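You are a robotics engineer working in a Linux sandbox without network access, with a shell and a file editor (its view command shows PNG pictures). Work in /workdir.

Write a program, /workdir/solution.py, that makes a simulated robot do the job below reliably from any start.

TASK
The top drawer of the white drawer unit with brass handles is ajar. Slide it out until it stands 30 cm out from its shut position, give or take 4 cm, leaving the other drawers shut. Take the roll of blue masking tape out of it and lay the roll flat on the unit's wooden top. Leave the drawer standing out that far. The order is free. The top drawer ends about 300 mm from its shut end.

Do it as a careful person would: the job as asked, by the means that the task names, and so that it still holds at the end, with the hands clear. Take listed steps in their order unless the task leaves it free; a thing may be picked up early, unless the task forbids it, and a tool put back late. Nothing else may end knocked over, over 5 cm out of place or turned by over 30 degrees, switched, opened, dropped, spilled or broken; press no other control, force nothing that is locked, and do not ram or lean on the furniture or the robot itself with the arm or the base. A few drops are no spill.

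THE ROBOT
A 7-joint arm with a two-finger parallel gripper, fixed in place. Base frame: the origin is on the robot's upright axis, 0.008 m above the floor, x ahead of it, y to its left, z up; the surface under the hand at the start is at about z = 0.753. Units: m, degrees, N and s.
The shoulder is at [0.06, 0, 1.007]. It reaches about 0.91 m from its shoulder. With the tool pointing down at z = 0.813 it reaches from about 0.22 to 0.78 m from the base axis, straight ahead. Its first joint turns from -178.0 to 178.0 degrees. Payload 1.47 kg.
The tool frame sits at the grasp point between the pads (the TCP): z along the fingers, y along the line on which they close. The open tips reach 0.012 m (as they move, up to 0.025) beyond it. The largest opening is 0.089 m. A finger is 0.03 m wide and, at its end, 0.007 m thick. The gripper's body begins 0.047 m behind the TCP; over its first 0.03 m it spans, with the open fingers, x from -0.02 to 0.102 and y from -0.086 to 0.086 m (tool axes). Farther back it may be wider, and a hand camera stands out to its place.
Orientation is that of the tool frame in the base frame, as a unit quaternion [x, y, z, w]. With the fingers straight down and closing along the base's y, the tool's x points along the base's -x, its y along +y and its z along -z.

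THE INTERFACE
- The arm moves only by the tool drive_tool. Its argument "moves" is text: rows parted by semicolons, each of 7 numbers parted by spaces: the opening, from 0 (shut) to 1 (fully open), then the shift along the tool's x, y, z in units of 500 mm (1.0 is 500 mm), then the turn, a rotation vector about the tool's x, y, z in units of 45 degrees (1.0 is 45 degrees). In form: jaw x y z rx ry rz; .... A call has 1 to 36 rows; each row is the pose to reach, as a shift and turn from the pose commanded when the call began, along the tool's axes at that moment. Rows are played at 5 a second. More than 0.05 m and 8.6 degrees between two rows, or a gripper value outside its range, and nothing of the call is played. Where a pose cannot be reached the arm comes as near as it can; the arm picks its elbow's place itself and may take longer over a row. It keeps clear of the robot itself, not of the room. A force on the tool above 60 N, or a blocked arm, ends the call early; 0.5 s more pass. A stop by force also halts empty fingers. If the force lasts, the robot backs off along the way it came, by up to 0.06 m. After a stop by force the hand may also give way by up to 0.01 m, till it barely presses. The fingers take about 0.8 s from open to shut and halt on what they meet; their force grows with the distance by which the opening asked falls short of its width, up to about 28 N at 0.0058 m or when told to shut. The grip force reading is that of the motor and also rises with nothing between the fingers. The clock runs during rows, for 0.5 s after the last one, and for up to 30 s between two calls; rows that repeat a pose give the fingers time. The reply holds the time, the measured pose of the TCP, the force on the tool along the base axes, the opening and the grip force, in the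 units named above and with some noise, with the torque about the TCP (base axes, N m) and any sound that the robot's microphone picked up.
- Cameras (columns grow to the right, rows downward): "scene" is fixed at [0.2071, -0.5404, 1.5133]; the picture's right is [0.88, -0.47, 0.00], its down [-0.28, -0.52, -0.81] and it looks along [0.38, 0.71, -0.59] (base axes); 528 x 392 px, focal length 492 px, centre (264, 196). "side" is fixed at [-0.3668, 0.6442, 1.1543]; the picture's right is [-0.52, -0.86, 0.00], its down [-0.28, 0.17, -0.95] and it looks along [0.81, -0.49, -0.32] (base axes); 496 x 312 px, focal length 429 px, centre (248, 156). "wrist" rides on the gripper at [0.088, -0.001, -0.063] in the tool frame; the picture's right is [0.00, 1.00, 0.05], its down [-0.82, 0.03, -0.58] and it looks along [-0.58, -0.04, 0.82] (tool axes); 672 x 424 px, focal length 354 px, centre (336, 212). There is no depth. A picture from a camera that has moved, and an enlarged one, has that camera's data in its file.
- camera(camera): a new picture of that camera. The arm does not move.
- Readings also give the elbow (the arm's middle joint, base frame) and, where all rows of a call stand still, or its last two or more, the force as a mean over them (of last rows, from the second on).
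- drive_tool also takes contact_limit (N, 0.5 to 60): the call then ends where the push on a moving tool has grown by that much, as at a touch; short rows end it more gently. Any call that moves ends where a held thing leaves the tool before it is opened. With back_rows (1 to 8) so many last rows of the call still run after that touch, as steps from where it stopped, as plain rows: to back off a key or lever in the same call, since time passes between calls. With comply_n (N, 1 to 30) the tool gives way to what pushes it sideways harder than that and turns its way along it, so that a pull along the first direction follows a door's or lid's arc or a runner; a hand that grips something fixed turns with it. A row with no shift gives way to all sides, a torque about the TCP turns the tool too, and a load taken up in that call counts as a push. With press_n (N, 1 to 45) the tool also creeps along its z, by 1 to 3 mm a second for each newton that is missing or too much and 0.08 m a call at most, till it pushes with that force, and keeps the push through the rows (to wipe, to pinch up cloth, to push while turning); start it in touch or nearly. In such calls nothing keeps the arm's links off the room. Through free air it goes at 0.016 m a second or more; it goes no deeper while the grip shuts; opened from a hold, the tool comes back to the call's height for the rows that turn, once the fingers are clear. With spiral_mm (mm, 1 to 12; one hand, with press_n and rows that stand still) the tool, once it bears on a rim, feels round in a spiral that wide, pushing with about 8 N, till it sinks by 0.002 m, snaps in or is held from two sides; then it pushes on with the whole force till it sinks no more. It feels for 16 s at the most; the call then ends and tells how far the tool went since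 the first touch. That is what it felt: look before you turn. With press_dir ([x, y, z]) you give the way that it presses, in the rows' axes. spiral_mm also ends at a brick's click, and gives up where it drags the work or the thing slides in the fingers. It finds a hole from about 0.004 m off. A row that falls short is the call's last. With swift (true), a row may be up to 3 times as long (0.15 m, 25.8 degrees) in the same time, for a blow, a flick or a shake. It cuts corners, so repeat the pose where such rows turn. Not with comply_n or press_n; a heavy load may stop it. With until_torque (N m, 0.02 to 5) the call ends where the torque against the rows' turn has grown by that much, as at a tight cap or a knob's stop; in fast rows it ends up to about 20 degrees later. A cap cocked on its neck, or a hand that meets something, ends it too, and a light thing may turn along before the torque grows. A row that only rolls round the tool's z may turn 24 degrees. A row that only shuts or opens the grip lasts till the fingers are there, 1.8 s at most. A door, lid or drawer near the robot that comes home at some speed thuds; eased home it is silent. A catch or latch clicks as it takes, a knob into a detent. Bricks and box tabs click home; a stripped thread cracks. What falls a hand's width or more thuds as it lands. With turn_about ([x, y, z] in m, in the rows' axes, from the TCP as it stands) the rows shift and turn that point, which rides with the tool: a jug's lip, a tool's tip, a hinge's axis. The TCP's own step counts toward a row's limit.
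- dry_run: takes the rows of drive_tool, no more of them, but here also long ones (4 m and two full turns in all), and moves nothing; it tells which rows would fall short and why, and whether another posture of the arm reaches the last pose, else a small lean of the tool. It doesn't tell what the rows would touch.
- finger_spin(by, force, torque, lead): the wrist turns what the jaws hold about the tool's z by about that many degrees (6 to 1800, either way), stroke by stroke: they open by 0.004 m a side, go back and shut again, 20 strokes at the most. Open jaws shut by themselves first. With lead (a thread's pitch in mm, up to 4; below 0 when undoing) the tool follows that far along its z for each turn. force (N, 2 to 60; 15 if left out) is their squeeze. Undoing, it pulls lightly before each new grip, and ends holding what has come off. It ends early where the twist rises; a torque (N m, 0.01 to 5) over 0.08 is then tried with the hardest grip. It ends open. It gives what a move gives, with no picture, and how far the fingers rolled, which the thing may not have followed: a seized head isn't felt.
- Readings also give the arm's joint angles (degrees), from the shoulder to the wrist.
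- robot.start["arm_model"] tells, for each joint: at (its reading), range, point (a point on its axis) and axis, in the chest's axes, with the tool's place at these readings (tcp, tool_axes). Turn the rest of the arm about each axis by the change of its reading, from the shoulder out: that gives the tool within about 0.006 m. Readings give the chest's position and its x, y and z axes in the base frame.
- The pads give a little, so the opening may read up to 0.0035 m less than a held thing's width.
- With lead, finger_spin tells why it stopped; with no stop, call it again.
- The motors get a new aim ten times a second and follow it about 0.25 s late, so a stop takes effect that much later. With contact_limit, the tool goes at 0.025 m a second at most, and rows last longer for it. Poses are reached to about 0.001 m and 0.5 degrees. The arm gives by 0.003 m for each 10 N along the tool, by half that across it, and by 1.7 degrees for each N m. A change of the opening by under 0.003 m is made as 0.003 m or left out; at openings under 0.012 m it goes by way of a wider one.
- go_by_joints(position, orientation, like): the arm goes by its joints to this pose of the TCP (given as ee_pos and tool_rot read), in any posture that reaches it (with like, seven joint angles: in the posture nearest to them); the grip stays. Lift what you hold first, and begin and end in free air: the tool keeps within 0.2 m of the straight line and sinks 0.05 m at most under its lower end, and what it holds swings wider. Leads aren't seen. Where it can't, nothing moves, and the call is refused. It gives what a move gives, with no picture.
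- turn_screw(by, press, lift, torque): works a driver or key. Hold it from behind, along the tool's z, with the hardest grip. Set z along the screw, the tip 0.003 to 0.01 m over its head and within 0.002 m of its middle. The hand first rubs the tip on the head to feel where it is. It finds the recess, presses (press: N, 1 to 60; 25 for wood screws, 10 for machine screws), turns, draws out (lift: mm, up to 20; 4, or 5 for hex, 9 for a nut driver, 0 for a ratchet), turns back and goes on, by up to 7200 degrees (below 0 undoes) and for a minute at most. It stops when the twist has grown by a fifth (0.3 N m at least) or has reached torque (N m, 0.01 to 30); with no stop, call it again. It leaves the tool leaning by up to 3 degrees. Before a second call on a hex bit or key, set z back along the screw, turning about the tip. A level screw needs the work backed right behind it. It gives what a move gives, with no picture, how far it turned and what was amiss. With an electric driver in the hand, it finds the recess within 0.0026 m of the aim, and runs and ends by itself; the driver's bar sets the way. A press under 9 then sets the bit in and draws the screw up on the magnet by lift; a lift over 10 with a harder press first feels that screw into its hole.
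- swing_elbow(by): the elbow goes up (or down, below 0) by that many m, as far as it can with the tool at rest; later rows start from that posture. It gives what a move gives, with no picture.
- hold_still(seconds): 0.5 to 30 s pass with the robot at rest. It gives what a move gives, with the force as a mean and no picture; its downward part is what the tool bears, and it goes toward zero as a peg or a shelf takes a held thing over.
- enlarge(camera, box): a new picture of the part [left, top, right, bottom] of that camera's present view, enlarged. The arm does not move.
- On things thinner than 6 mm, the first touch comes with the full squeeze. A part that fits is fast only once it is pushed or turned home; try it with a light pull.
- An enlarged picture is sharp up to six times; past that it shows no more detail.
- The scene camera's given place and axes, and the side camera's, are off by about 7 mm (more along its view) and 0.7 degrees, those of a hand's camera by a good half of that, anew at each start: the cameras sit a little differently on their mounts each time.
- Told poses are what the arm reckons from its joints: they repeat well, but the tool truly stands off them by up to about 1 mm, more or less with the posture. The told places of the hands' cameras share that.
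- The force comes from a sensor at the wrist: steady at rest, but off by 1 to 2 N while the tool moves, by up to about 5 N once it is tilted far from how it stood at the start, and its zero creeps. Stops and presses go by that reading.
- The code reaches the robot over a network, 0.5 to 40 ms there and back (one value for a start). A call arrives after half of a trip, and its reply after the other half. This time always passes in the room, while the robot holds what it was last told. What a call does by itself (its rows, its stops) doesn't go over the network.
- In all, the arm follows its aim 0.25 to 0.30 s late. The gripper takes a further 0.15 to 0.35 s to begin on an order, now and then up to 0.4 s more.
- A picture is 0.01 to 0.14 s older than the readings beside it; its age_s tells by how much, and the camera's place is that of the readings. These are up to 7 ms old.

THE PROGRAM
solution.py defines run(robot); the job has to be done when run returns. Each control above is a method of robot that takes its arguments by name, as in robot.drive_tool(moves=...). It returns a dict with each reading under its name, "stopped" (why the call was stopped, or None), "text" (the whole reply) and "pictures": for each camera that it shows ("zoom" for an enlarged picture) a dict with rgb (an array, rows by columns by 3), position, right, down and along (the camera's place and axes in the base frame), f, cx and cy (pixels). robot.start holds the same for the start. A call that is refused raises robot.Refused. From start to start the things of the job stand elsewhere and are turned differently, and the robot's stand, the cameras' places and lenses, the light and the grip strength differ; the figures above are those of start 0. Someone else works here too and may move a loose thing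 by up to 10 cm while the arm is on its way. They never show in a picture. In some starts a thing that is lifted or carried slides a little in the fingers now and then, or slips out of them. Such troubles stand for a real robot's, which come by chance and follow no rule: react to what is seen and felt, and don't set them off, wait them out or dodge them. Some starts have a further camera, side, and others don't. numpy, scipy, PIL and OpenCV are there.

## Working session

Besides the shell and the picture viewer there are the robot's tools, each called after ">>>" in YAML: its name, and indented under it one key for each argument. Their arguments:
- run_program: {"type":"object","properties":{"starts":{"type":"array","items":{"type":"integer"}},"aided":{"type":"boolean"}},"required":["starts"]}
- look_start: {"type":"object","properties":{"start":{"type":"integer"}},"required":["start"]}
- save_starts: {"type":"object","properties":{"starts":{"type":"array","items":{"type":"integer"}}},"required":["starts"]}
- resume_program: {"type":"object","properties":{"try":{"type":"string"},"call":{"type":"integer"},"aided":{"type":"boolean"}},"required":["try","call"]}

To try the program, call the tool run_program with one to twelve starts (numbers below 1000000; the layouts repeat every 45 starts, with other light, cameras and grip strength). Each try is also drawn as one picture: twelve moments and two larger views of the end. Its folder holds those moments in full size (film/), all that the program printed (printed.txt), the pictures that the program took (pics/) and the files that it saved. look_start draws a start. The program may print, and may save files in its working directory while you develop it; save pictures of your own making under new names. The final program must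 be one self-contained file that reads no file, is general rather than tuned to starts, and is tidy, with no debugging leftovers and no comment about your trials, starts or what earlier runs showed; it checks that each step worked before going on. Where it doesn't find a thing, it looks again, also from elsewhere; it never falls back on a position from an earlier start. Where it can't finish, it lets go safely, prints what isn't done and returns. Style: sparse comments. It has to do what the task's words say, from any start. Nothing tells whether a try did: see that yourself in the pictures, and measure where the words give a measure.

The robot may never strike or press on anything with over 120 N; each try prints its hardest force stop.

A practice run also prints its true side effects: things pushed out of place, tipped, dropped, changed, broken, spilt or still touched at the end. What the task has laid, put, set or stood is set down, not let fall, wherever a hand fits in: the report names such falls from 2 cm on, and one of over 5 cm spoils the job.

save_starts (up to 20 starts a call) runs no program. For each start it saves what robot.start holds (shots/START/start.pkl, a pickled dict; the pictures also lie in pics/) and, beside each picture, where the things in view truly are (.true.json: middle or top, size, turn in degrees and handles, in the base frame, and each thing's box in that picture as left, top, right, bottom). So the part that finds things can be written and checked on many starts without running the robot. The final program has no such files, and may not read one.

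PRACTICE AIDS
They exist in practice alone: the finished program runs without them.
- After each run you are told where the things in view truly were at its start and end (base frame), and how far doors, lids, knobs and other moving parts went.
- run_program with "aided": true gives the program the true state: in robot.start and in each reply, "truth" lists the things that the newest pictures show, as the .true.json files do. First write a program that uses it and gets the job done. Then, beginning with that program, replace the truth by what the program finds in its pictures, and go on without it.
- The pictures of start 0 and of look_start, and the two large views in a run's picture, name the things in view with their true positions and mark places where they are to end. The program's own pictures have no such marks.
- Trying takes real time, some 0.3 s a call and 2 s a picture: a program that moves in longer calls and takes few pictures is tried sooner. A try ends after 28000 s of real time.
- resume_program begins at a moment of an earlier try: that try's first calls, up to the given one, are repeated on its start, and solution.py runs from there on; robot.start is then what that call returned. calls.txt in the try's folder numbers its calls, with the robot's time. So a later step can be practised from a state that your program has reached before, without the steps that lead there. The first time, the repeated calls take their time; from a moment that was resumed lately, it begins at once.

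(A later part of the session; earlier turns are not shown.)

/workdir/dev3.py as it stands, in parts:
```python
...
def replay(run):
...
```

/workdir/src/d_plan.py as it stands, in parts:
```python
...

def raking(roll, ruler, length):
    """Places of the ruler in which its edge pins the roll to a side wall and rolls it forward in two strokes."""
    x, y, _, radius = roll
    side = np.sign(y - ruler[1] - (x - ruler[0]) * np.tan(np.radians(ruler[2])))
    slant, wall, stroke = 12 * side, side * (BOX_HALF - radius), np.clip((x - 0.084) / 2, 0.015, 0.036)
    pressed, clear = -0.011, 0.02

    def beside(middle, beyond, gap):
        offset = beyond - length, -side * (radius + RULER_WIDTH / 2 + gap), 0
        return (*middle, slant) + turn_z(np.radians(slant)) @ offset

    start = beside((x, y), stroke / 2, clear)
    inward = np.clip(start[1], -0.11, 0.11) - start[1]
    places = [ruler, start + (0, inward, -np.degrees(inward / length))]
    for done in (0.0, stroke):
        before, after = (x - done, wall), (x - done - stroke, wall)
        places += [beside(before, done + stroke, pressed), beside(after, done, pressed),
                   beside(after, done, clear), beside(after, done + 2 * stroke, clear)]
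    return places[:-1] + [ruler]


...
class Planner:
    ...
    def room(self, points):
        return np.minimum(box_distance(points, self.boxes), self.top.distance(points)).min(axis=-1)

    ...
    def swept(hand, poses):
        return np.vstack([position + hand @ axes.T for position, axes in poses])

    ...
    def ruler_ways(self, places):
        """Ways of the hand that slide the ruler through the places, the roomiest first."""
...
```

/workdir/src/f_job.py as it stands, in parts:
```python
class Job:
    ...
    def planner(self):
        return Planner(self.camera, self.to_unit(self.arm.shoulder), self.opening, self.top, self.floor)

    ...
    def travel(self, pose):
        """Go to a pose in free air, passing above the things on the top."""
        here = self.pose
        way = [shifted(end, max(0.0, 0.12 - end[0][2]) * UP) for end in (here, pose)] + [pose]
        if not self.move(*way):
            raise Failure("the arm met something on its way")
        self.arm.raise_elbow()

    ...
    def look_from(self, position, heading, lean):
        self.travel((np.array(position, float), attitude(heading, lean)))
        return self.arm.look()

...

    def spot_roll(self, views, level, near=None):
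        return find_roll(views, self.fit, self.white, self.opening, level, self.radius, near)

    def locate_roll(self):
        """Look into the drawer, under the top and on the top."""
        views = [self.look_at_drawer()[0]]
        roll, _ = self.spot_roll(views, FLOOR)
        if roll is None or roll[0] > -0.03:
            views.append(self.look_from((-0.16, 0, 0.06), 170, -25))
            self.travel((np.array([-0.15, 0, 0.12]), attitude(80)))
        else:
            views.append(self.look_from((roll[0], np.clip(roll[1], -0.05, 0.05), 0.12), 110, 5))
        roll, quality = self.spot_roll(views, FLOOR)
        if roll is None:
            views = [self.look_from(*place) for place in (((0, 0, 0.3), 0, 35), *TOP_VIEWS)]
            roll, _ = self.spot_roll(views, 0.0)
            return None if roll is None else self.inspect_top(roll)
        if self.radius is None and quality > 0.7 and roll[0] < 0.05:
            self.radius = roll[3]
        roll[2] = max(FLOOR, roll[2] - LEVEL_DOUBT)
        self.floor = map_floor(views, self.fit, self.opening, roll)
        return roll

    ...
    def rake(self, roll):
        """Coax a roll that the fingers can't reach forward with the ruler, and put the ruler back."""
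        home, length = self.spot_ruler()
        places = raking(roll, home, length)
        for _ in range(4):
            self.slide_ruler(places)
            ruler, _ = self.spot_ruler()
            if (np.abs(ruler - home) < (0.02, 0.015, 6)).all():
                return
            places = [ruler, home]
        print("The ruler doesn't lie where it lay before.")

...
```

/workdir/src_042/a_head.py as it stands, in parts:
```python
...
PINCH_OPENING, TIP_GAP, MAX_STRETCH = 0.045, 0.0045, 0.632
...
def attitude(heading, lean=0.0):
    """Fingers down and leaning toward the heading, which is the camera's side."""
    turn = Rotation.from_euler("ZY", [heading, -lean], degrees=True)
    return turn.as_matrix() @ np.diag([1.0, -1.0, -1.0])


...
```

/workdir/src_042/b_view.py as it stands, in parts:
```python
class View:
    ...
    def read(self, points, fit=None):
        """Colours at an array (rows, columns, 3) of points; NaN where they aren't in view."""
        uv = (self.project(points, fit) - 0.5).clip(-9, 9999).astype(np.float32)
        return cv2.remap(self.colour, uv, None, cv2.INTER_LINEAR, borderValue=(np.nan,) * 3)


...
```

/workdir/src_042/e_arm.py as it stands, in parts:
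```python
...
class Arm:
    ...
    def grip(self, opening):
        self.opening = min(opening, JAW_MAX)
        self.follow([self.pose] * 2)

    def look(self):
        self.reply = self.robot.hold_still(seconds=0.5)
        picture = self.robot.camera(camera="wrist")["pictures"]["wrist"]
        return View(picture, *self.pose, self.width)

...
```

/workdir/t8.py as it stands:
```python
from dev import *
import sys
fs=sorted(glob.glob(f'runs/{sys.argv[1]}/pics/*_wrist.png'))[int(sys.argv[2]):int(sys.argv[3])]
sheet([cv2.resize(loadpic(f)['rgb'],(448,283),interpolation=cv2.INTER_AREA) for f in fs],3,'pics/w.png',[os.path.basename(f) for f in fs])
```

>>> run_program:
  starts: [310,400,445,490,535,392,398]

```text
start 310: the program ran to its end; ended at 154 s after 81 calls; force stops 0; side effects: none; picture: runs/048_start310/film.png
truly, at the start (base frame, m): top drawer middle [0.64, -0.221, 0.683], slid to 0.06 (shut 0.0, open 0.475); top of the drawer unit top [0.737, -0.311, 0.777], turned -133.0 degrees; kitchen scale tare button middle [0.493, -0.304, 0.796], slid to -0.0 (shut 0.0, open 0.002); kitchen scale middle [0.583, -0.255, 0.786], turned -94.0 degrees; turntable switch middle [0.276, -0.449, 0.778], turned to -7.0 degrees (shut -7.0, open 7.0); turntable platter middle [0.355, -0.523, 0.794], turned to 0.0 degrees (shut 0.0, open 360.0); display turntable middle [0.352, -0.52, 0.774], turned -133.0 degrees; weighing cup middle [0.702, -0.1, 0.802], turned -133.0 degrees
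truly, at the end (base frame, m): top drawer middle [0.473, -0.065, 0.683], slid to 0.2885 (shut 0.0, open 0.475); top of the drawer unit top [0.737, -0.311, 0.777], turned -133.0 degrees; weighing cup middle [0.702, -0.1, 0.802], turned -133.0 degrees; clothes peg's jaw middle [0.404, -0.147, 0.681], turned to -0.0 degrees (shut 0.0, open 14.0); clothes peg middle [0.408, -0.141, 0.674], turned -128.0 degrees; clothes peg's jaw middle [0.425, -0.166, 0.681], turned to -0.0 degrees (shut 0.0, open 14.0); kitchen scale middle [0.583, -0.255, 0.786], turned -94.0 degrees; clothes peg's jaw middle [0.448, -0.188, 0.681], turned to -0.0 degrees (shut 0.0, open 14.0); kitchen scale tare button middle [0.493, -0.304, 0.796], slid to -0.0 (shut 0.0, open 0.002); clothes peg middle [0.452, -0.182, 0.674], turned -125.0 degrees; pencil middle [0.63, -0.006, 0.675], turned -43.0 degrees; ruler middle [0.638, -0.056, 0.672], turned -40.0 degrees
truly, parts that move: top drawer slides from 0 (shut) to 475 (open) mm: 60 at the start, 59.6 to 297.1 on the way, 288.5 at the end; kitchen scale tare button slides from 0 (shut) to 2 (open) mm: -0 at the start, -0 to -0 on the way, -0 at the end; turntable switch turns from -7 (shut) to 7 (open) degrees: -7 at the start, -7 to -7 on the way, -7 at the end; turntable platter turns from 0 (shut) to 360 (open) degrees: 0 at the start, 0 to 0 on the way, 0 at the end; dial turns from 0 (shut) to 355 (open) degrees: 0 at the start, 0 to 0 on the way, 0 at the end; curing box lid turns from 0 (shut) to 105 (open) degrees: -0 at the start, -0 to -0 on the way, -0 at the end; clothes peg's jaw turns from 0 (shut) to 14 (open) degrees: -0 at the start, -0 to -0 on the way, -0 at the end; clothes peg's jaw turns from 0 (shut) to 14 (open) degrees: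 -0 at the start, -0 to -0 on the way, -0 at the end
Stopped: there is no room to work with the ruler, which is needed to reach the roll
Not done: the roll of tape doesn't lie flat on the unit's top.

start 400: the program ran to its end; ended at 278 s after 122 calls; force stops 0; side effects: none; picture: runs/048_start400/film.png
truly, at the start (base frame, m): top drawer middle [0.64, -0.221, 0.683], slid to 0.06 (shut 0.0, open 0.475); top of the drawer unit top [0.737, -0.312, 0.777], turned -133.0 degrees; kitchen scale tare button middle [0.493, -0.304, 0.796], slid to -0.0 (shut 0.0, open 0.002); kitchen scale middle [0.583, -0.255, 0.786], turned -94.0 degrees; weighing cup middle [0.702, -0.1, 0.802], turned -133.0 degrees
truly, at the end (base frame, m): top drawer middle [0.467, -0.059, 0.683], slid to 0.2967 (shut 0.0, open 0.475); masking tape middle [0.632, -0.426, 0.788], turned -76.0 degrees; top of the drawer unit top [0.737, -0.312, 0.777], turned -133.0 degrees; clothes peg's jaw middle [0.398, -0.141, 0.681], turned to -0.0 degrees (shut 0.0, open 14.0); weighing cup middle [0.702, -0.1, 0.802], turned -133.0 degrees; clothes peg middle [0.402, -0.136, 0.674], turned -128.0 degrees; clothes peg's jaw middle [0.419, -0.161, 0.681], turned to -0.0 degrees (shut 0.0, open 14.0); clothes peg's jaw middle [0.442, -0.182, 0.681], turned to -0.0 degrees (shut 0.0, open 14.0); kitchen scale middle [0.583, -0.255, 0.786], turned -94.0 degrees; kitchen scale tare button middle [0.493, -0.304, 0.796], slid to -0.0 (shut 0.0, open 0.002); clothes peg middle [0.446, -0.177, 0.674], turned -125.0 degrees; pencil middle [0.624, 0.0, 0.675], turned -43.0 degrees; ruler middle [0.636, -0.055, 0.672], turned -41.0 degrees
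truly, parts that move: top drawer slides from 0 (shut) to 475 (open) mm: 60 at the start, 59.9 to 297.1 on the way, 296.7 at the end; kitchen scale tare button slides from 0 (shut) to 2 (open) mm: -0 at the start, -0 to -0 on the way, -0 at the end; dial turns from 0 (shut) to 355 (open) degrees: 0 at the start, 0 to 0 on the way, 0 at the end; curing box lid turns from 0 (shut) to 105 (open) degrees: -0 at the start, -0 to -0 on the way, -0 at the end; turntable platter turns from 0 (shut) to 360 (open) degrees: 0 at the start, 0 to 0 on the way, 0 at the end; clothes peg's jaw turns from 0 (shut) to 14 (open) degrees: -0 at the start, -0 to -0 on the way, -0 at the end; clothes peg's jaw turns from 0 (shut) to 14 (open) degrees: -0 at the start, -0 to -0 on the way, -0 at the end; clothes peg's jaw turns from 0 (shut) to 14 (open) degrees: -0 at the start, -0 to -0 on the way, -0 at the end
Done: the roll lies on the top and the drawer stands 30 cm out.

start 445: the program ran to its end; ended at 321 s after 145 calls; force stops 0; side effects: none; picture: runs/048_start445/film.png
truly, at the start (base frame, m): top drawer middle [0.64, -0.221, 0.683], slid to 0.06 (shut 0.0, open 0.475); top of the drawer unit top [0.737, -0.311, 0.777], turned -133.0 degrees; weighing cup middle [0.702, -0.1, 0.802], turned -133.0 degrees; kitchen scale middle [0.583, -0.255, 0.786], turned -94.0 degrees; kitchen scale tare button middle [0.493, -0.304, 0.796], slid to -0.0 (shut 0.0, open 0.002); model grit tub lid middle [0.819, -0.251, 0.831], turned -148.0 degrees
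truly, at the end (base frame, m): top drawer middle [0.467, -0.059, 0.683], slid to 0.2967 (shut 0.0, open 0.475); masking tape middle [0.633, -0.427, 0.788], turned -120.0 degrees; top of the drawer unit top [0.737, -0.311, 0.777], turned -133.0 degrees; clothes peg's jaw middle [0.398, -0.141, 0.681], turned to -0.0 degrees (shut 0.0, open 14.0); weighing cup middle [0.702, -0.1, 0.802], turned -133.0 degrees; clothes peg's jaw middle [0.419, -0.161, 0.681], turned to -0.0 degrees (shut 0.0, open 14.0); clothes peg middle [0.424, -0.156, 0.674], turned -137.0 degrees; kitchen scale middle [0.583, -0.255, 0.786], turned -94.0 degrees; clothes peg's jaw middle [0.442, -0.182, 0.681], turned to -0.0 degrees (shut 0.0, open 14.0); kitchen scale tare button middle [0.493, -0.304, 0.796], slid to -0.0 (shut 0.0, open 0.002); clothes peg middle [0.446, -0.177, 0.674], turned -125.0 degrees; pencil middle [0.624, -0.001, 0.675], turned -43.0 degrees; ruler middle [0.629, -0.048, 0.672], turned -40.0 degrees
truly, parts that move: top drawer slides from 0 (shut) to 475 (open) mm: 60 at the start, 59.8 to 297.1 on the way, 296.7 at the end; kitchen scale tare button slides from 0 (shut) to 2 (open) mm: -0 at the start, -0 to -0 on the way, -0 at the end; dial turns from 0 (shut) to 355 (open) degrees: 0 at the start, 0 to 0 on the way, 0 at the end; curing box lid turns from 0 (shut) to 105 (open) degrees: -0 at the start, -0 to -0 on the way, -0 at the end; turntable platter turns from 0 (shut) to 360 (open) degrees: 0 at the start, 0 to 0 on the way, 0 at the end; clothes peg's jaw turns from 0 (shut) to 14 (open) degrees: -0 at the start, -0 to -0 on the way, -0 at the end; clothes peg's jaw turns from 0 (shut) to 14 (open) degrees: -0 at the start, -0 to -0 on the way, -0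 at the end; clothes peg's jaw turns from 0 (shut) to 14 (open) degrees: -0 at the start, -0 to -0 on the way, -0 at the end
The roll wasn't gripped where it had been seen; looking again.
Done: the roll lies on the top and the drawer stands 30 cm out.

start 490: the program ran to its end; ended at 295 s after 130 calls; force stops 0; side effects: none; picture: runs/048_start490/film.png
truly, at the start (base frame, m): top drawer middle [0.64, -0.221, 0.683], slid to 0.06 (shut 0.0, open 0.475); top of the drawer unit top [0.737, -0.311, 0.777], turned -133.0 degrees; weighing cup middle [0.702, -0.1, 0.802], turned -133.0 degrees; kitchen scale middle [0.583, -0.255, 0.786], turned -94.0 degrees; kitchen scale tare button middle [0.493, -0.304, 0.796], slid to -0.0 (shut 0.0, open 0.002)
truly, at the end (base frame, m): top drawer middle [0.468, -0.06, 0.683], slid to 0.2954 (shut 0.0, open 0.475); top of the drawer unit top [0.737, -0.311, 0.777], turned -133.0 degrees; clothes peg's jaw middle [0.399, -0.142, 0.681], turned to -0.0 degrees (shut 0.0, open 14.0); weighing cup middle [0.702, -0.1, 0.802], turned -133.0 degrees; clothes peg middle [0.403, -0.137, 0.674], turned -128.0 degrees; clothes peg's jaw middle [0.42, -0.162, 0.681], turned to -0.0 degrees (shut 0.0, open 14.0); clothes peg middle [0.425, -0.157, 0.674], turned -137.0 degrees; kitchen scale middle [0.583, -0.255, 0.786], turned -94.0 degrees; clothes peg's jaw middle [0.443, -0.183, 0.681], turned to -0.0 degrees (shut 0.0, open 14.0); kitchen scale tare button middle [0.493, -0.304, 0.796], slid to -0.0 (shut 0.0, open 0.002); clothes peg middle [0.447, -0.177, 0.674], turned -125.0 degrees; pencil middle [0.625, -0.001, 0.675], turned -43.0 degrees; ruler middle [0.638, -0.056, 0.672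], turned -41.0 degrees
truly, parts that move: top drawer slides from 0 (shut) to 475 (open) mm: 60 at the start, 59.9 to 297 on the way, 295.4 at the end; kitchen scale tare button slides from 0 (shut) to 2 (open) mm: -0 at the start, -0 to -0 on the way, -0 at the end; dial turns from 0 (shut) to 355 (open) degrees: 0 at the start, 0 to 0 on the way, 0 at the end; curing box lid turns from 0 (shut) to 105 (open) degrees: -0 at the start, -0 to -0 on the way, -0 at the end; turntable platter turns from 0 (shut) to 360 (open) degrees: 0 at the start, 0 to 0 on the way, 0 at the end; second drawer slides from 0 (shut) to 475 (open) mm: 0 at the start, 0 to 0 on the way, 0 at the end; clothes peg's jaw turns from 0 (shut) to 14 (open) degrees: -0 at the start, -0 to -0 on the way, -0 at the end; clothes peg's jaw turns from 0 (shut) to 14 (open) degrees: -0 at the start, -0 to -0 on the way, -0 at the end
Stopped: the roll of tape wasn't found
Not done: the roll of tape doesn't lie flat on the unit's top.

start 535: the program ran to its end; ended at 265 s after 116 calls; force stops 0; side effects: none; picture: runs/048_start535/film.png
truly, at the start (base frame, m): top drawer middle [0.64, -0.221, 0.683], slid to 0.06 (shut 0.0, open 0.475); top of the drawer unit top [0.737, -0.311, 0.777], turned -133.0 degrees; weighing cup middle [0.702, -0.1, 0.802], turned -133.0 degrees; kitchen scale middle [0.583, -0.255, 0.786], turned -94.0 degrees; kitchen scale tare button middle [0.493, -0.304, 0.796], slid to -0.0 (shut 0.0, open 0.002)
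truly, at the end (base frame, m): top drawer middle [0.469, -0.061, 0.683], slid to 0.2936 (shut 0.0, open 0.475); masking tape middle [0.629, -0.428, 0.788], turned 157.0 degrees; top of the drawer unit top [0.737, -0.311, 0.777], turned -133.0 degrees; clothes peg's jaw middle [0.401, -0.143, 0.681], turned to -0.0 degrees (shut 0.0, open 14.0); weighing cup middle [0.702, -0.1, 0.802], turned -133.0 degrees; clothes peg middle [0.405, -0.138, 0.674], turned -128.0 degrees; clothes peg's jaw middle [0.422, -0.163, 0.681], turned to -0.0 degrees (shut 0.0, open 14.0); clothes peg middle [0.427, -0.158, 0.674], turned -137.0 degrees; kitchen scale middle [0.583, -0.255, 0.786], turned -94.0 degrees; clothes peg's jaw middle [0.445, -0.184, 0.681], turned to -0.0 degrees (shut 0.0, open 14.0); kitchen scale tare button middle [0.493, -0.304, 0.796], slid to -0.0 (shut 0.0, open 0.002); clothes peg middle [0.448, -0.179, 0.674], turned -125.0 degrees; pencil middle [0.626, -0.003, 0.675], turned -43.0 degrees; ruler middle [0.636, -0.056, 0.672], turned -41.0 degrees
truly, parts that move: top drawer slides from 0 (shut) to 475 (open) mm: 60 at the start, 59.3 to 297.2 on the way, 293.6 at the end; kitchen scale tare button slides from 0 (shut) to 2 (open) mm: -0 at the start, -0 to -0 on the way, -0 at the end; dial turns from 0 (shut) to 355 (open) degrees: -0 at the start, -0 to -0 on the way, -0 at the end; curing box lid turns from 0 (shut) to 105 (open) degrees: -0 at the start, -0 to -0 on the way, -0 at the end; turntable platter turns from 0 (shut) to 360 (open) degrees: 0 at the start, 0 to 0 on the way, 0 at the end; clothes peg's jaw turns from 0 (shut) to 14 (open) degrees: -0 at the start, -0 to -0 on the way, -0 at the end; clothes peg's jaw turns from 0 (shut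) to 14 (open) degrees: -0 at the start, -0 to -0 on the way, -0 at the end; clothes peg's jaw turns from 0 (shut) to 14 (open) degrees: -0 at the start, -0 to -0 on the way, -0 at the end
Done: the roll lies on the top and the drawer stands 30 cm out.

start 392: the program ran to its end; ended at 183 s after 94 calls; force stops 0; side effects: none; picture: runs/048_start392/film.png
truly, at the start (base frame, m): top drawer middle [0.604, -0.274, 0.682], slid to 0.06 (shut 0.0, open 0.475); top of the drawer unit top [0.698, -0.368, 0.775], turned -135.0 degrees
truly, at the end (base frame, m): top drawer middle [0.459, -0.128, 0.682], slid to 0.2652 (shut 0.0, open 0.475); masking tape middle [0.795, -0.359, 0.788], turned -111.0 degrees; top of the drawer unit top [0.698, -0.368, 0.775], turned -135.0 degrees; weighing cup middle [0.632, -0.144, 0.8], turned -171.0 degrees; clothes peg's jaw middle [0.359, -0.179, 0.68], turned to -0.0 degrees (shut 0.0, open 14.0); clothes peg's jaw middle [0.38, -0.199, 0.68], turned to -0.0 degrees (shut 0.0, open 14.0); clothes peg middle [0.363, -0.174, 0.673], turned -130.0 degrees; clothes peg middle [0.385, -0.195, 0.673], turned -139.0 degrees; clothes peg's jaw middle [0.402, -0.222, 0.68], turned to -0.0 degrees (shut 0.0, open 14.0); pencil middle [0.59, -0.047, 0.673], turned -45.0 degrees; ruler middle [0.611, -0.125, 0.671], turned -45.0 degrees; kitchen scale tare button middle [0.454, -0.381, 0.794], slid to -0.0 (shut 0.0, open 0.002); model grit tub lid middle [0.727, -0.244, 0.83], turned -94.0 degrees; kitchen scale middle [0.556, -0.38, 0.784], turned -122.0 degrees; model grit tub middle [0.73, -0.244, 0.803], turned -94.0 degrees
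truly, parts that move: top drawer slides from 0 (shut) to 475 (open) mm: 60 at the start, 59.9 to 266.1 on the way, 265.2 at the end; kitchen scale tare button slides from 0 (shut) to 2 (open) mm: -0 at the start, -0 to -0 on the way, -0 at the end; dial turns from 0 (shut) to 355 (open) degrees: 0 at the start, 0 to 0 on the way, 0 at the end; curing box lid turns from 0 (shut) to 105 (open) degrees: -0 at the start, -0 to -0 on the way, -0 at the end; turntable platter turns from 0 (shut) to 360 (open) degrees: 0 at the start, 0 to 0 on the way, 0 at the end; second drawer slides from 0 (shut) to 475 (open) mm: 0 at the start, 0 to 0 on the way, 0 at the end; third drawer slides from 0 (shut) to 475 (open) mm: 0 at the start, 0 to 0 on the way, 0 at the end; clothes peg's jaw turns from 0 (shut) to 14 (open) degrees: -0 at the start, -0 to -0 on the way, -0 at the end
Done: the roll lies on the top and the drawer stands 26 cm out.

start 398: the program ran to its end; ended at 166 s after 77 calls; force stops 0; side effects: none; picture: runs/048_start398/film.png
truly, at the start (base frame, m): top drawer middle [0.639, -0.208, 0.691], slid to 0.06 (shut 0.0, open 0.475); top of the drawer unit top [0.74, -0.294, 0.784], turned -130.0 degrees; weighing cup middle [0.631, -0.11, 0.809], turned -84.0 degrees
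truly, at the end (base frame, m): top drawer middle [0.466, -0.063, 0.691], slid to 0.2858 (shut 0.0, open 0.475); masking tape middle [0.84, -0.264, 0.797], turned 153.0 degrees; top of the drawer unit top [0.74, -0.294, 0.784], turned -130.0 degrees; weighing cup middle [0.631, -0.11, 0.809], turned -84.0 degrees; clothes peg's jaw middle [0.346, -0.1, 0.689], turned to -0.0 degrees (shut 0.0, open 14.0); clothes peg's jaw middle [0.368, -0.119, 0.689], turned to -0.0 degrees (shut 0.0, open 14.0); clothes peg's jaw middle [0.392, -0.139, 0.689], turned to -0.0 degrees (shut 0.0, open 14.0); clothes peg middle [0.349, -0.095, 0.681], turned -125.0 degrees; clothes peg middle [0.372, -0.114, 0.681], turned -134.0 degrees; clothes peg middle [0.395, -0.134, 0.681], turned -122.0 degrees; pencil middle [0.564, 0.051, 0.682], turned -40.0 degrees; ruler middle [0.588, -0.077, 0.68], turned -21.0 degrees; kitchen scale middle [0.62, -0.291, 0.793], turned -92.0 degrees; kitchen scale tare button middle [0.532, -0.342, 0.803], slid to -0.0 (shut 0.0, open 0.002); model grit tub lid middle [0.789, -0.132, 0.839], turned -152.0 degrees; model grit tub middle [0.791, -0.134, 0.812], turned -152.0 degrees
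truly, parts that move: top drawer slides from 0 (shut) to 475 (open) mm: 60 at the start, 59.3 to 286.6 on the way, 285.8 at the end; kitchen scale tare button slides from 0 (shut) to 2 (open) mm: -0 at the start, -0 to -0 on the way, -0 at the end; dial turns from 0 (shut) to 355 (open) degrees: 0 at the start, 0 to 0 on the way, 0 at the end; curing box lid turns from 0 (shut) to 105 (open) degrees: -0 at the start, -0 to -0 on the way, -0 at the end; turntable platter turns from 0 (shut) to 360 (open) degrees: 0 at the start, 0 to 0 on the way, 0 at the end; second drawer slides from 0 (shut) to 475 (open) mm: 0 at the start, 0 to 0 on the way, 0 at the end; third drawer slides from 0 (shut) to 475 (open) mm: 0 at the start, 0 to 0 on the way, 0 at the end; clothes peg's jaw turns from 0 (shut) to 14 (open) degrees: -0 at the start, -0 to -0 on the way, -0 at the end
Done: the roll lies on the top and the drawer stands 29 cm out.
```

```bash
cd /workdir; for s in 310 490; do echo == $s; awk '/^spot_ruler/{f=1} /^slide_ruler| seen/{f=0} f||/^(locate|dragplan|pick|lay|slide_)/' runs/048_start$s/log.txt | sed 's/: the force on the tool changed by as much//' | cut -c1-170; done
```

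```text
== 310
slide_drawer None opening 0.294 
locate_roll [ 0.157 -0.123 -0.105  0.056] opening 0.294 
dragplan None
spot_ruler (array([-0.124,  0.109,  2.386]), np.float64(0.34261228916397757)) opening 0.294 
    80.5 [-0.068  0.112 -0.05 ] miss 1 [  28   32  -25  122   26   31 -155] F [0.0, 0.3, 0.2] Tz 0.0 w 0.0448   
    84.6 [-0.069  0.111 -0.082] miss 6 [  25   36  -21  122   28   27 -157] F [0.0, 0.2, 0.4] Tz 0.01 w 0.0448 3.0 in row 18  
    86.0 [-0.069  0.111 -0.081] miss 1 [  25   36  -21  121   28   27 -157] F [0.9, 0.2, 1.1] Tz 0.03 w 0.0364   
    90.2 [-0.088  0.024 -0.081] miss 1 [  22   28  -22  137   32   20 -153] F [0.6, 1.7, 3.2] Tz 0.01 w 0.0364 10.0  
    92.4 [-0.076 -0.01  -0.081] miss 1 [  19   27  -24  139   35   19 -160] F [0.4, 0.7, 0.8] Tz 0.23 w 0.0364 10.0  
    96.0 [-0.148 -0.    -0.081] miss 1 [  26   22  -21  149   36   13 -152] F [-0.1, 0.1, -0.1] Tz 0.02 w 0.0364 10.0  
    97.7 [-0.141  0.029 -0.081] miss 1 [  28   24  -21  144   34   16 -149] F [0.0, 0.2, -0.1] Tz 0.0 w 0.0364 10.0  
    101.3 [-0.07   0.014 -0.081] miss 1 [  21   29  -24  135   33   21 -156] F [-0.3, 0.3, 0.1] Tz 0.02 w 0.0364 10.0  
    103.3 [-0.078 -0.016 -0.08 ] miss 1 [  18   26  -23  140   34   18 -161] F [1.7, 1.8, -0.5] Tz 0.57 w 0.0364 10.0  
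    106.9 [-0.148 -0.008 -0.08 ] miss 1 [  25   21  -21  150   34   13 -153] F [2.2, 2.1, -0.4] Tz 0.79 w 0.0364 10.0  
    108.9 [-0.141  0.02  -0.081] miss 1 [  29   24  -23  145   35   16 -149] F [-0.8, 0.6, 3.2] Tz 0.04 w 0.0364 10.0  
    114.3 [-0.069  0.111 -0.081] miss 1 [  24   36  -21  122   27   27 -156] F [-0.1, 0.4, 0.0] Tz 0.0 w 0.0364 10.0  
    115.6 [-0.069  0.111 -0.08 ] miss 1 [  25   36  -21  122   27   27 -156] F [-0.2, 0.1, -0.3] Tz 0.0 w 0.0456   
    117.6 [-0.069  0.111 -0.051] miss 0 [  26   31  -23  123   24   30 -154] F [0.0, 0.4, -0.2] Tz 0.01 w 0.0456 15.0  
slide_ruler None opening 0.294 
spot_ruler (array([-0.124,  0.108,  2.834]), np.float64(0.34178358457950836)) opening 0.294 
    124.5 [-0.148  0.019  0.22 ] miss 1 [ 19 -34 -24 146   4  51 -52] F [0.0, 0.4, 0.0] Tz -0.01 w 0.0456   
  pic 11
locate_roll [ 0.102 -0.133 -0.105  0.056] opening 0.288 
dragplan None
spot_ruler (array([-0.123,  0.109,  2.726]), np.float64(0.34202103252308347)) opening 0.288 
    149.0 [-0.06 -0.06  0.25] miss 0 [ -2 -24 -15 132  -2  62 -22] F [0.1, 0.3, -0.1] Tz 0.0 w 0.0456   
unwound True [ -2.1 -23.8 -14.6 132.2  -2.1  61.9 -22.1] [-0.012, -0.0109, 1.2959]
    150.8 [-0.06 -0.06  0.25] miss 0 [ -2 -24 -14 132  -2  62 -22] F [0.0, 0.3, -0.3] Tz 0.0 w 0.0456 15.0  
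    152.9 [-0.144  0.02   0.219] miss 1 [ 14 -32 -20 146   8  51 -56] F [-0.1, 0.3, 0.1] Tz -0.02 w 0.0456   
  pic 14
== 490
slide_drawer None opening 0.295 
locate_roll [ 0.153 -0.115 -0.105  0.056] opening 0.295 
dragplan None
spot_ruler (array([-0.121,  0.116,  2.337]), np.float64(0.3317018290011437)) opening 0.295 
    76.6 [-0.07   0.119 -0.049] miss 2 [  13   29  -10  123   10   28 -145] F [0.3, 0.3, 0.3] Tz 0.01 w 0.0448   
    80.9 [-0.072  0.117 -0.083] miss 5 [  11   34   -8  123   11   24 -145] F [-0.3, -0.1, 0.8] Tz 0.01 w 0.0448 3.0 in row 19  
    82.5 [-0.071  0.117 -0.082] miss 1 [  11   34   -8  122   11   24 -145] F [0.1, -0.2, 3.4] Tz 0.0 w 0.0363   
    86.6 [-0.087  0.031 -0.082] miss 0 [   8   26  -10  138   15   17 -141] F [0.3, 0.7, 3.3] Tz -0.02 w 0.0363 10.0  
    89.0 [-0.076 -0.009 -0.081] miss 1 [   1   25   -9  141   15   16 -147] F [1.3, 1.9, 0.2] Tz 0.55 w 0.0363 10.0  
    92.3 [-0.144 -0.003 -0.082] miss 1 [   8   20   -8  151   15   10 -139] F [0.8, 0.2, 1.7] Tz 0.22 w 0.0363 10.0  
    94.3 [-0.138  0.029 -0.082] miss 1 [  14   22  -10  146   17   13 -138] F [-0.7, -0.1, 2.6] Tz 0.02 w 0.0363 10.0  
    97.6 [-0.071  0.013 -0.081] miss 1 [   5   26  -10  137   15   17 -144] F [-0.2, 0.1, 0.7] Tz 0.0 w 0.0363 10.0  
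    99.5 [-0.077 -0.018 -0.082] miss 1 [   2   24  -10  142   15   15 -148] F [0.1, 0.0, 0.3] Tz 0.01 w 0.0363 10.0  
    102.9 [-0.145 -0.01  -0.082] miss 0 [   8   19   -8  152   16   10 -141] F [0.4, 0.1, 0.0] Tz 0.1 w 0.0363 10.0  
    104.3 [-0.143  0.002 -0.082] miss 19 [   9   20   -8  150   15   11 -139] F [-0.2, 0.1, 0.2] Tz 0.01 w 0.0363 10.0 in row 5 a 
    105.7 [-0.138  0.02  -0.082] miss 0 [  10   21   -8  147   15   12 -137] F [-0.8, 0.3, 1.1] Tz 0.0 w 0.0363 10.0  
    111.0 [-0.07   0.118 -0.082] miss 1 [  10   34   -7  122    9   25 -144] F [-0.3, -0.2, 0.0] Tz 0.01 w 0.0363 10.0  
    112.4 [-0.07   0.118 -0.082] miss 0 [  10   34   -7  122    9   25 -144] F [-0.3, -0.2, -0.1] Tz 0.01 w 0.0451   
    114.3 [-0.071  0.117 -0.051] miss 1 [  10   29   -8  123    8   28 -143] F [-0.1, 0.0, -0.1] Tz 0.01 w 0.0451 15.0  
slide_ruler None opening 0.295 
spot_ruler (array([-0.121,  0.117,  2.203]), np.float64(0.332671623050184)) opening 0.295 
    121.0 [-0.148  0.02   0.22 ] miss 0 [  1 -31 -10 146  16  54 -63] F [0.1, -0.3, 0.1] Tz 0.02 w 0.0451   
  pic 11
locate_roll [ 0.069 -0.125 -0.105  0.053] opening 0.295 
dragplan ((-10, 70), array([ 0.029, -0.125, -0.082]), array([ 0.009, -0.005, -0.082]))
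locate_roll [ 0.05  -0.004 -0.105  0.053] opening 0.295 
dragplan ((-10, 79), array([ 0.01 , -0.004, -0.082]), array([-0.07 ,  0.016, -0.082]))
locate_roll [ 0.132 -0.023 -0.105  0.053] opening 0.295 
dragplan ((-2, 79), array([ 0.084, -0.023, -0.082]), array([-0.016, -0.003, -0.082]))
locate_roll None opening 0.295 
```

```bash
cd /workdir && for s in 400 445 535; do echo == $s; grep -E '^(locate|dragplan|spot_ruler|pick|lay)|w 0.03.*10.0 in row|left the' runs/048_start$s/log.txt | cut -c1-150; done
```

```text
== 400
locate_roll [ 0.151 -0.119 -0.105  0.056] opening 0.296 
dragplan None
spot_ruler (array([-0.125,  0.112,  2.454]), np.float64(0.3366909450292587)) opening 0.296 
spot_ruler (array([-0.124,  0.114,  2.203]), np.float64(0.33735058126449585)) opening 0.296 
locate_roll [ 0.073 -0.129 -0.105  0.054] opening 0.296 
dragplan ((-10, 70), array([ 0.032, -0.129, -0.081]), array([ 0.012, -0.039, -0.081]))
locate_roll [ 0.051 -0.036 -0.105  0.052] opening 0.296 
dragplan ((-10, 79), array([ 0.011, -0.036, -0.082]), array([-0.069,  0.024, -0.082]))
locate_roll [-0.03   0.026 -0.105  0.054] opening 0.296 
pick True opening 0.296 
lay True opening 0.296 
== 445
locate_roll [ 0.159 -0.117 -0.105  0.056] opening 0.295 
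dragplan None
spot_ruler (array([-0.122,  0.114,  2.386]), np.float64(0.33479104293429335)) opening 0.295 
    97.9 [-0.143  0.019 -0.081] miss 11 [  11   21   -9  148   16   12 -137] F [-1.0, 0.0, 4.8] Tz 0.02 w 0.0365 10.0 in row 7: the force on the tool 
    99.0 [-0.143  0.021 -0.081] miss 8 [  11   21   -9  147   15   12 -137] F [-0.3, 0.5, 3.5] Tz 0.04 w 0.0365 10.0 in row 3: the force on the tool c
spot_ruler (array([-0.123,  0.114,  2.827]), np.float64(0.3352581177552541)) opening 0.295 
locate_roll [ 0.109 -0.129 -0.105  0.055] opening 0.283 
locate_roll [ 0.098 -0.128 -0.105  0.055] opening 0.297 
dragplan ((-5, 72), array([ 0.048, -0.128, -0.081]), array([ 0.008, -0.038, -0.081]))
locate_roll [ 0.054 -0.036 -0.105  0.053] opening 0.297 
dragplan ((-10, 79), array([ 0.014, -0.036, -0.082]), array([-0.066,  0.024, -0.082]))
locate_roll [-0.025  0.024 -0.105  0.054] opening 0.297 
pick False opening 0.297 
locate_roll [-0.105  0.018 -0.105  0.054] opening 0.297 
pick True opening 0.297 
lay True opening 0.297 
== 535
locate_roll [ 0.156 -0.12  -0.105  0.056] opening 0.296 
dragplan None
spot_ruler (array([-0.125,  0.111,  2.386]), np.float64(0.3415036766409874)) opening 0.296 
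spot_ruler (array([-0.125,  0.112,  2.121]), np.float64(0.3406664305269719)) opening 0.296 
locate_roll [ 0.074 -0.131 -0.105  0.054] opening 0.296 
dragplan ((-15, 70), array([ 0.033, -0.131, -0.081]), array([ 0.013, -0.011, -0.081]))
locate_roll [ 0.051 -0.009 -0.105  0.053] opening 0.296 
dragplan ((-10, 79), array([ 0.011, -0.009, -0.082]), array([-0.089,  0.011, -0.082]))
locate_roll [-0.051  0.012 -0.105  0.054] opening 0.296 
pick True opening 0.296 
lay True opening 0.296 
```

```bash
cd /workdir && awk '/^locate_roll \[ 0.069/{f=1} f' runs/048_start490/log.txt | sed 's/: the force on the tool changed by as much//' | cut -c1-170; ls runs/048_start490/pics/*_wrist.png | wc -l; python t8.py 048_start490 12 21
```

```text
locate_roll [ 0.069 -0.125 -0.105  0.053] opening 0.295 
plan None 0.3s
    135.8 [-0.07  -0.     0.119] miss 1 [-71 -42  80 152 -18  25  95] F [0.7, 0.0, -2.3] Tz -0.09 w 0.0451   
plan None 0.3s
dragplan ((-10, 70), array([ 0.029, -0.125, -0.082]), array([ 0.009, -0.005, -0.082]))
    143.7 [-0.05  -0.124 -0.022] miss 1 [ -56   12   38  158 -134   46  162] F [0.7, 0.0, -2.1] Tz -0.08 w 0.0   
    150.2 [ 0.011 -0.122 -0.054] miss 0 [ -47   38   30  151 -146   84  167] F [1.6, -0.1, -3.2] Tz -0.17 w 0.0 3.0  
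    151.9 [ 0.011 -0.122 -0.06 ] miss 5 [ -47   40   30  151 -147   85  167] F [1.8, -0.1, -2.7] Tz -0.19 w 0.0 3.0 in row 6 a 
    158.6 [-0.001 -0.003 -0.056] miss 2 [ -43   40   42  139 -125   70  154] F [0.5, -0.9, 5.7] Tz -0.15 w 0.0   
    164.4 [-0.051 -0.004 -0.05 ] miss 4 [ -46   33   47  145 -118   63  153] F [0.9, -0.3, -2.6] Tz -0.06 w 0.0 8.0  
    166.7 [-0.071 -0.001  0.121] miss 1 [-52 -14  60 148 -59  43 123] F [0.9, -0.1, -2.4] Tz -0.11 w 0.0   
draw_out None opening 0.295 
    171.1 [-0.148  0.021  0.22 ] miss 1 [ 39 -42 -41 146 -14  53 -38] F [0.5, -0.1, 0.2] Tz 0.04 w 0.0   
  pic 13
 seen opening 0.2929939338706462
 find_roll (array([ 0.052, -0.005, -0.105,  0.054]), 0.89)
    177.3 [-0.16  0.    0.06] miss 0 [  2 -16   4 161 -45  29 -82] F [0.9, -0.2, -1.2] Tz -0.03 w 0.0   
  pic 14
    182.2 [-0.15 -0.    0.12] miss 0 [ -1 -17  -1 147  -1  50 -39] F [0.1, -0.1, -0.2] Tz 0.01 w 0.0   
 find_roll (array([ 0.05 , -0.004, -0.107,  0.053]), 0.9)
locate_roll [ 0.05  -0.004 -0.105  0.053] opening 0.295 
plan None 0.3s
    187.1 [-0.07   0.     0.119] miss 1 [-71 -39  80 151 -24  27  98] F [0.8, 0.1, -2.5] Tz -0.09 w 0.0   
plan None 0.3s
dragplan ((-10, 79), array([ 0.01 , -0.004, -0.082]), array([-0.07 ,  0.016, -0.082]))
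    191.7 [-0.048 -0.002 -0.021] miss 2 [ -56   32   58  147 -116   65  149] F [1.1, -0.3, -2.2] Tz -0.09 w 0.0   
    199.5 [-0.002 -0.002 -0.048] miss 0 [ -26   31   26  139 -120   58  159] F [1.3, -0.1, -2.5] Tz -0.12 w 0.0 3.0  
    201.4 [-0.002 -0.001 -0.061] miss 1 [ -25   33   25  138 -122   60  160] F [1.9, -0.3, -2.8] Tz -0.17 w 0.0 3.0  
    207.4 [-0.05  -0.003 -0.046] miss 1 [ -26   25   28  144 -115   54  158] F [1.7, -0.5, -2.4] Tz -0.12 w 0.0 8.0  
    209.8 [-0.07   0.001  0.12 ] miss 1 [-24  -7  34 146 -66  51 127] F [1.0, -0.1, -2.7] Tz -0.11 w 0.0   
draw_out None opening 0.295 
    214.1 [-0.147  0.019  0.22 ] miss 1 [ 43 -45 -45 145 -19  54 -35] F [0.9, -0.4, 0.3] Tz 0.07 w 0.0   
  pic 15
 seen opening 0.2919939338706462
 find_roll (None, 0.0)
    220.3 [-0.16   0.     0.059] miss 1 [  4 -16   2 161 -47  29 -81] F [0.9, -0.1, -1.2] Tz -0.03 w 0.0   
  pic 16
    225.2 [-0.15  0.    0.12] miss 0 [  1 -17  -3 146  -1  51 -38] F [0.1, 0.2, -0.1] Tz 0.01 w 0.0   
 find_roll (array([ 0.132, -0.023, -0.105,  0.053]), 0.97)
locate_roll [ 0.132 -0.023 -0.105  0.053] opening 0.295 
plan None 0.3s
    230.1 [-0.07   0.001  0.119] miss 1 [-70 -36  78 151 -30  28 103] F [0.9, 0.1, -2.5] Tz -0.1 w 0.0   
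plan None 0.3s
dragplan ((-2, 79), array([ 0.084, -0.023, -0.082]), array([-0.016, -0.003, -0.082]))
    234.3 [-0.049 -0.023 -0.021] miss 0 [ -59   24   54  152 -127   54  151] F [1.4, -0.3, -2.4] Tz -0.09 w 0.0   
    245.2 [ 0.06  -0.023 -0.06 ] miss 3 [ -39   52   31  137 -153   94  161] F [3.1, -0.9, -8.4] Tz -0.22 w 0.0 3.0 in row 12  
    246.0 [ 0.058 -0.023 -0.059] miss 1 [ -39   52   31  137 -152   95  161] F [2.8, -0.9, -7.8] Tz -0.23 w 0.0   
    247.7 [ 0.058 -0.022 -0.067] miss 1 [ -39   53   30  136 -153   95  161] F [2.0, -0.2, -2.9] Tz -0.19 w 0.0 3.0 in row 5 a 
    254.5 [-0.034 -0.003 -0.079] miss 20 [ -49   41   44  144 -133   65  152] F [1.8, -3.0, 2.4] Tz -0.05 w 0.0   
    261.2 [-0.051 -0.003 -0.049] miss 3 [ -51   32   49  148 -127   60  151] F [1.4, -0.1, -2.3] Tz -0.1 w 0.0 8.0  
    263.8 [-0.069 -0.001  0.12 ] miss 1 [-56 -15  64 147 -58  42 122] F [1.0, 0.0, -2.3] Tz -0.1 w 0.0   
draw_out None opening 0.295 
    268.1 [-0.147  0.019  0.22 ] miss 1 [ 38 -43 -41 146 -14  53 -39] F [0.3, -0.6, 0.2] Tz 0.06 w 0.0   
  pic 17
 seen opening 0.2929939338706462
 find_roll (None, 0.0)
    274.3 [-0.161  0.001  0.059] miss 1 [  1 -16   5 161 -45  28 -82] F [0.5, -0.4, -0.9] Tz 0.0 w 0.0   
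  pic 18
    279.2 [-0.15 -0.    0.12] miss 1 [ -2 -17   0 147  -1  50 -39] F [0.0, 0.1, 0.2] Tz 0.02 w 0.0   
 find_roll (None, 0.0)
    282.8 [ 0.001 -0.     0.3  ] miss 1 [-31 -23  21 132 -15  40  42] F [0.9, -0.2, -1.3] Tz -0.03 w 0.0   
  pic 19
    285.6 [0.12  0.079 0.268] miss 2 [-34   6  24 111 -32  32  46] F [1.0, -0.2, -1.1] Tz -0.03 w 0.0   
  pic 20
    288.7 [ 0.211 -0.09   0.251] miss 1 [-43  10  15 110 -26  25  33] F [1.0, -0.2, -1.4] Tz -0.04 w 0.0   
  pic 21
 find_roll (None, 0.0)
locate_roll None opening 0.295 
    290.6 [ 0.211 -0.09   0.251] miss 0 [-43  10  15 110 -26  25  33] F [1.0, -0.1, -1.6] Tz -0.05 w 0.0 15.0  
    294.1 [-0.148  0.019  0.219] miss 1 [-24 -32  13 145  31  58 -75] F [0.2, -0.2, 0.4] Tz 0.03 w 0.0   
  pic 22
 seen opening 0.2929939338706462
set_drawer None opening 0.295 
23
```

View /workdir/pics/w.png

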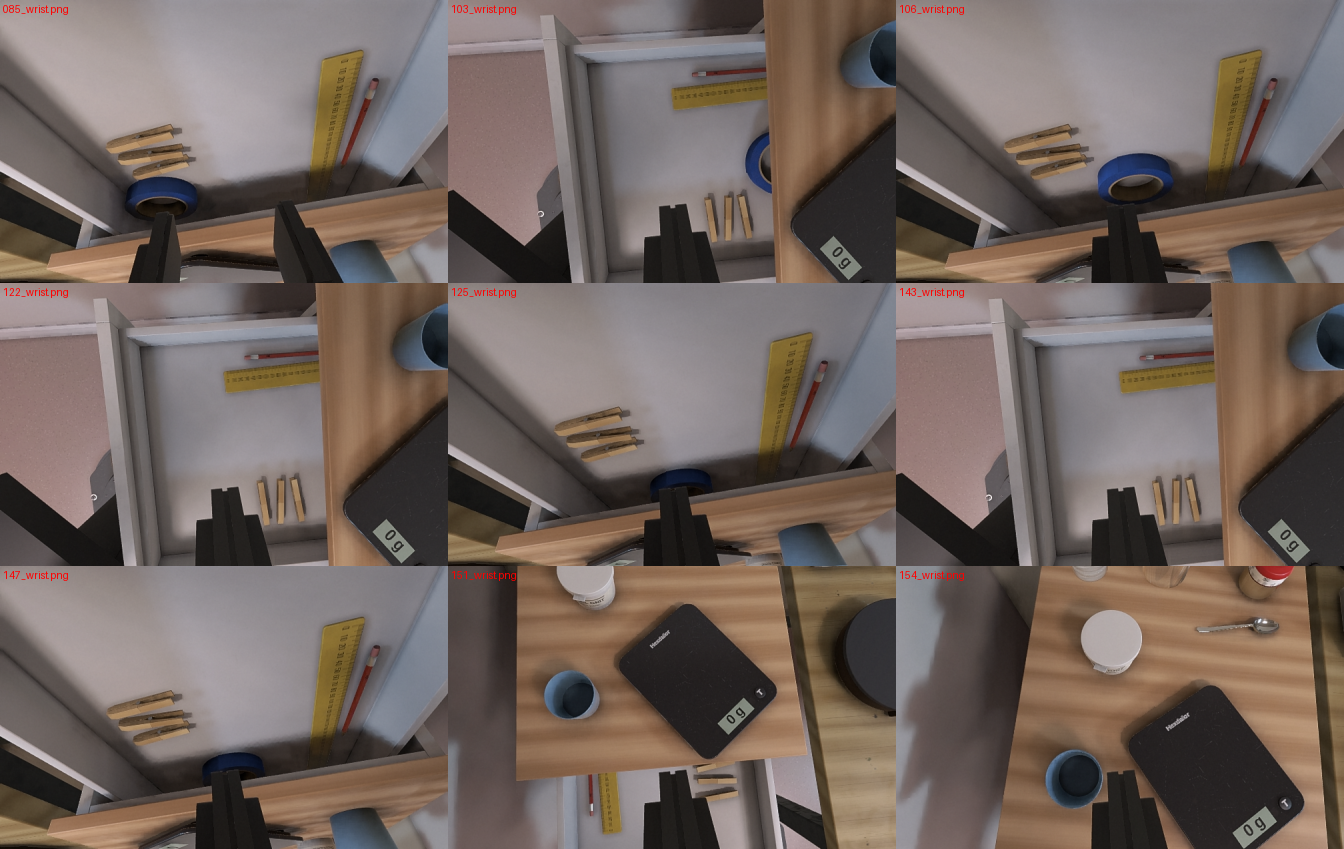

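```bash
cd /workdir && python - <<'E'
p='src/f_job.py'; s=open(p).read()
s=s.replace('''            views.append(self.look_from((-0.16, 0, 0.06), 170, -25))
            self.travel((np.array([-0.15, 0, 0.12]), attitude(80)))
''','''            views += self.look_under_top(twice=roll is None or roll[0] > 0.06)
''')
s=s.replace('''    def spot_roll(self''','''    def look_under_top(self, twice):
        """A second picture, with the fingers shut, shows what they hid in the first."""
        self.arm.opening = PINCH_OPENING
        views = [self.look_from((-0.16, 0, 0.06), 170, -25)]
        if twice:
            self.arm.grip(0.0)
            views.append(self.arm.look())
        self.travel((np.array([-0.15, 0, 0.12]), attitude(80)))
        return views

    def spot_roll(self''')
open(p,'w').write(s)
p='src/d_plan.py'; s=open(p).read()
s=s.replace('''    pressed, clear = -0.011, 0.02
''','''    pressed, clear, used = -0.011, 0.02, min(length, x + stroke + 0.145)
''')
s=s.replace("offset = beyond - length, -side","offset = beyond - used, -side")
open(p,'w').write(s)
E
cat > t48.py <<'E'
from dev3 import *
job,vs=replay('048_start310')
for op,roll,ruler,L in ((.288,[0.102,-0.133,-0.105,0.056],[-0.123,0.109,2.7],.342),(.294,[0.157,-0.123,-0.105,0.056],[-0.124,0.109,2.4],.3426),(.272,[0.15,-0.137,-0.105,0.056],[-0.104,0.109,2.3],.343),(.295,[0.135,-0.023,-0.105,0.053],[-0.121,0.117,2.2],.332),(.265,[0.135,0.02,-0.105,0.056],[-0.11,0.11,0],.33),(.265,[0.12,-0.1,-0.105,0.056],[-0.11,0.11,0],.33)):
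    job.opening=op; P=job.planner(); places=raking(np.array(roll),np.array(ruler),L); ways=P.ruler_ways(places)
    print(op,roll,np.array(places)[[2,3],:2].ravel(),[(np.round(w[0][0][0]-ruler[0],3).item(),int(np.sign(w[0][1][0,0])),round(float(P.room(P.swept(P.open_hand,w))),3)) for w in ways])
E
python t48.py
```

```text
0.288 [0.102, -0.133, -0.105, 0.056] [-0.127 -0.01  -0.156 -0.007] [(0.025, -1, 0.003), (0.03, -1, 0.003), (0.035, -1, 0.003), (0.04, -1, 0.003), (0.045, -1, 0.003), (0.05, -1, 0.003), (0.02, -1, 0.003), (0.015, -1, 0.003), (0.055, -1, 0.003), (0.06, -1, 0.003)]
0.294 [0.157, -0.123, -0.105, 0.056] [-0.126  0.001 -0.197  0.009] [(0.05, -1, 0.003), (0.055, -1, 0.003), (0.045, -1, 0.003), (0.06, -1, 0.003), (0.04, -1, 0.003)]
0.272 [0.15, -0.137, -0.105, 0.056] [-0.126 -0.    -0.191  0.007] []
0.295 [0.135, -0.023, -0.105, 0.053] [-0.127 -0.009 -0.177 -0.004] [(0.045, -1, 0.003), (0.04, -1, 0.003), (0.05, -1, 0.003), (0.035, -1, 0.003), (0.055, -1, 0.003), (0.03, -1, 0.003), (0.025, -1, 0.003), (0.06, -1, 0.003), (0.02, -1, 0.003), (0.015, -1, 0.001)]
0.265 [0.135, 0.02, -0.105, 0.056] [-0.126 -0.003 -0.176  0.002] [(0.05, -1, 0.003), (0.045, -1, 0.001)]
0.265 [0.12, -0.1, -0.105, 0.056] [-0.126 -0.006 -0.162 -0.003] [(0.05, -1, 0.003), (0.045, -1, 0.003), (0.04, -1, 0.003), (0.035, -1, 0.003), (0.03, -1, 0.001)]
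```

```bash
cd /workdir && python - <<'E'
p='src/d_plan.py'; s=open(p).read()
s=s.replace("def raking(roll, ruler, length):","def raking(roll, ruler, length, opening):").replace("min(length, x + stroke + 0.145)","min(length, x + stroke + opening - 0.15)")
open(p,'w').write(s)
p='src/f_job.py'; s=open(p).read()
s=s.replace("raking(roll, home, length)","raking(roll, home, length, self.opening)")
open(p,'w').write(s)
E
sed -i 's/np.array(ruler),L)/np.array(ruler),L,op)/' t48.py; python t48.py;  awk 'length>120' src/*.py; cat src/*.py trace.py > solution.py
```

```text
0.288 [0.102, -0.133, -0.105, 0.056] [-0.12  -0.011 -0.15  -0.008] [(0.02, -1, 0.003), (0.025, -1, 0.003), (0.03, -1, 0.003), (0.035, -1, 0.003), (0.04, -1, 0.003), (0.015, -1, 0.003), (0.045, -1, 0.003), (0.05, -1, 0.003), (0.055, -1, 0.003)]
0.294 [0.157, -0.123, -0.105, 0.056] [-0.125  0.001 -0.196  0.009] [(0.05, -1, 0.003), (0.045, -1, 0.003), (0.055, -1, 0.003), (0.04, -1, 0.003), (0.06, -1, 0.003)]
0.272 [0.15, -0.137, -0.105, 0.056] [-0.103 -0.005 -0.168  0.002] [(0.035, -1, 0.003), (0.03, -1, 0.001)]
0.295 [0.135, -0.023, -0.105, 0.053] [-0.127 -0.009 -0.177 -0.004] [(0.045, -1, 0.003), (0.04, -1, 0.003), (0.05, -1, 0.003), (0.035, -1, 0.003), (0.055, -1, 0.003), (0.03, -1, 0.003), (0.025, -1, 0.003), (0.06, -1, 0.003), (0.02, -1, 0.003), (0.015, -1, 0.001)]
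0.265 [0.135, 0.02, -0.105, 0.056] [-0.097 -0.009 -0.147 -0.004] [(0.025, -1, 0.003), (0.02, -1, 0.003), (0.03, -1, 0.003), (0.015, -1, 0.001)]
0.265 [0.12, -0.1, -0.105, 0.056] [-0.097 -0.012 -0.133 -0.009] [(0.02, -1, 0.003), (0.015, -1, 0.003), (0.025, -1, 0.003), (0.03, -1, 0.003)]
```

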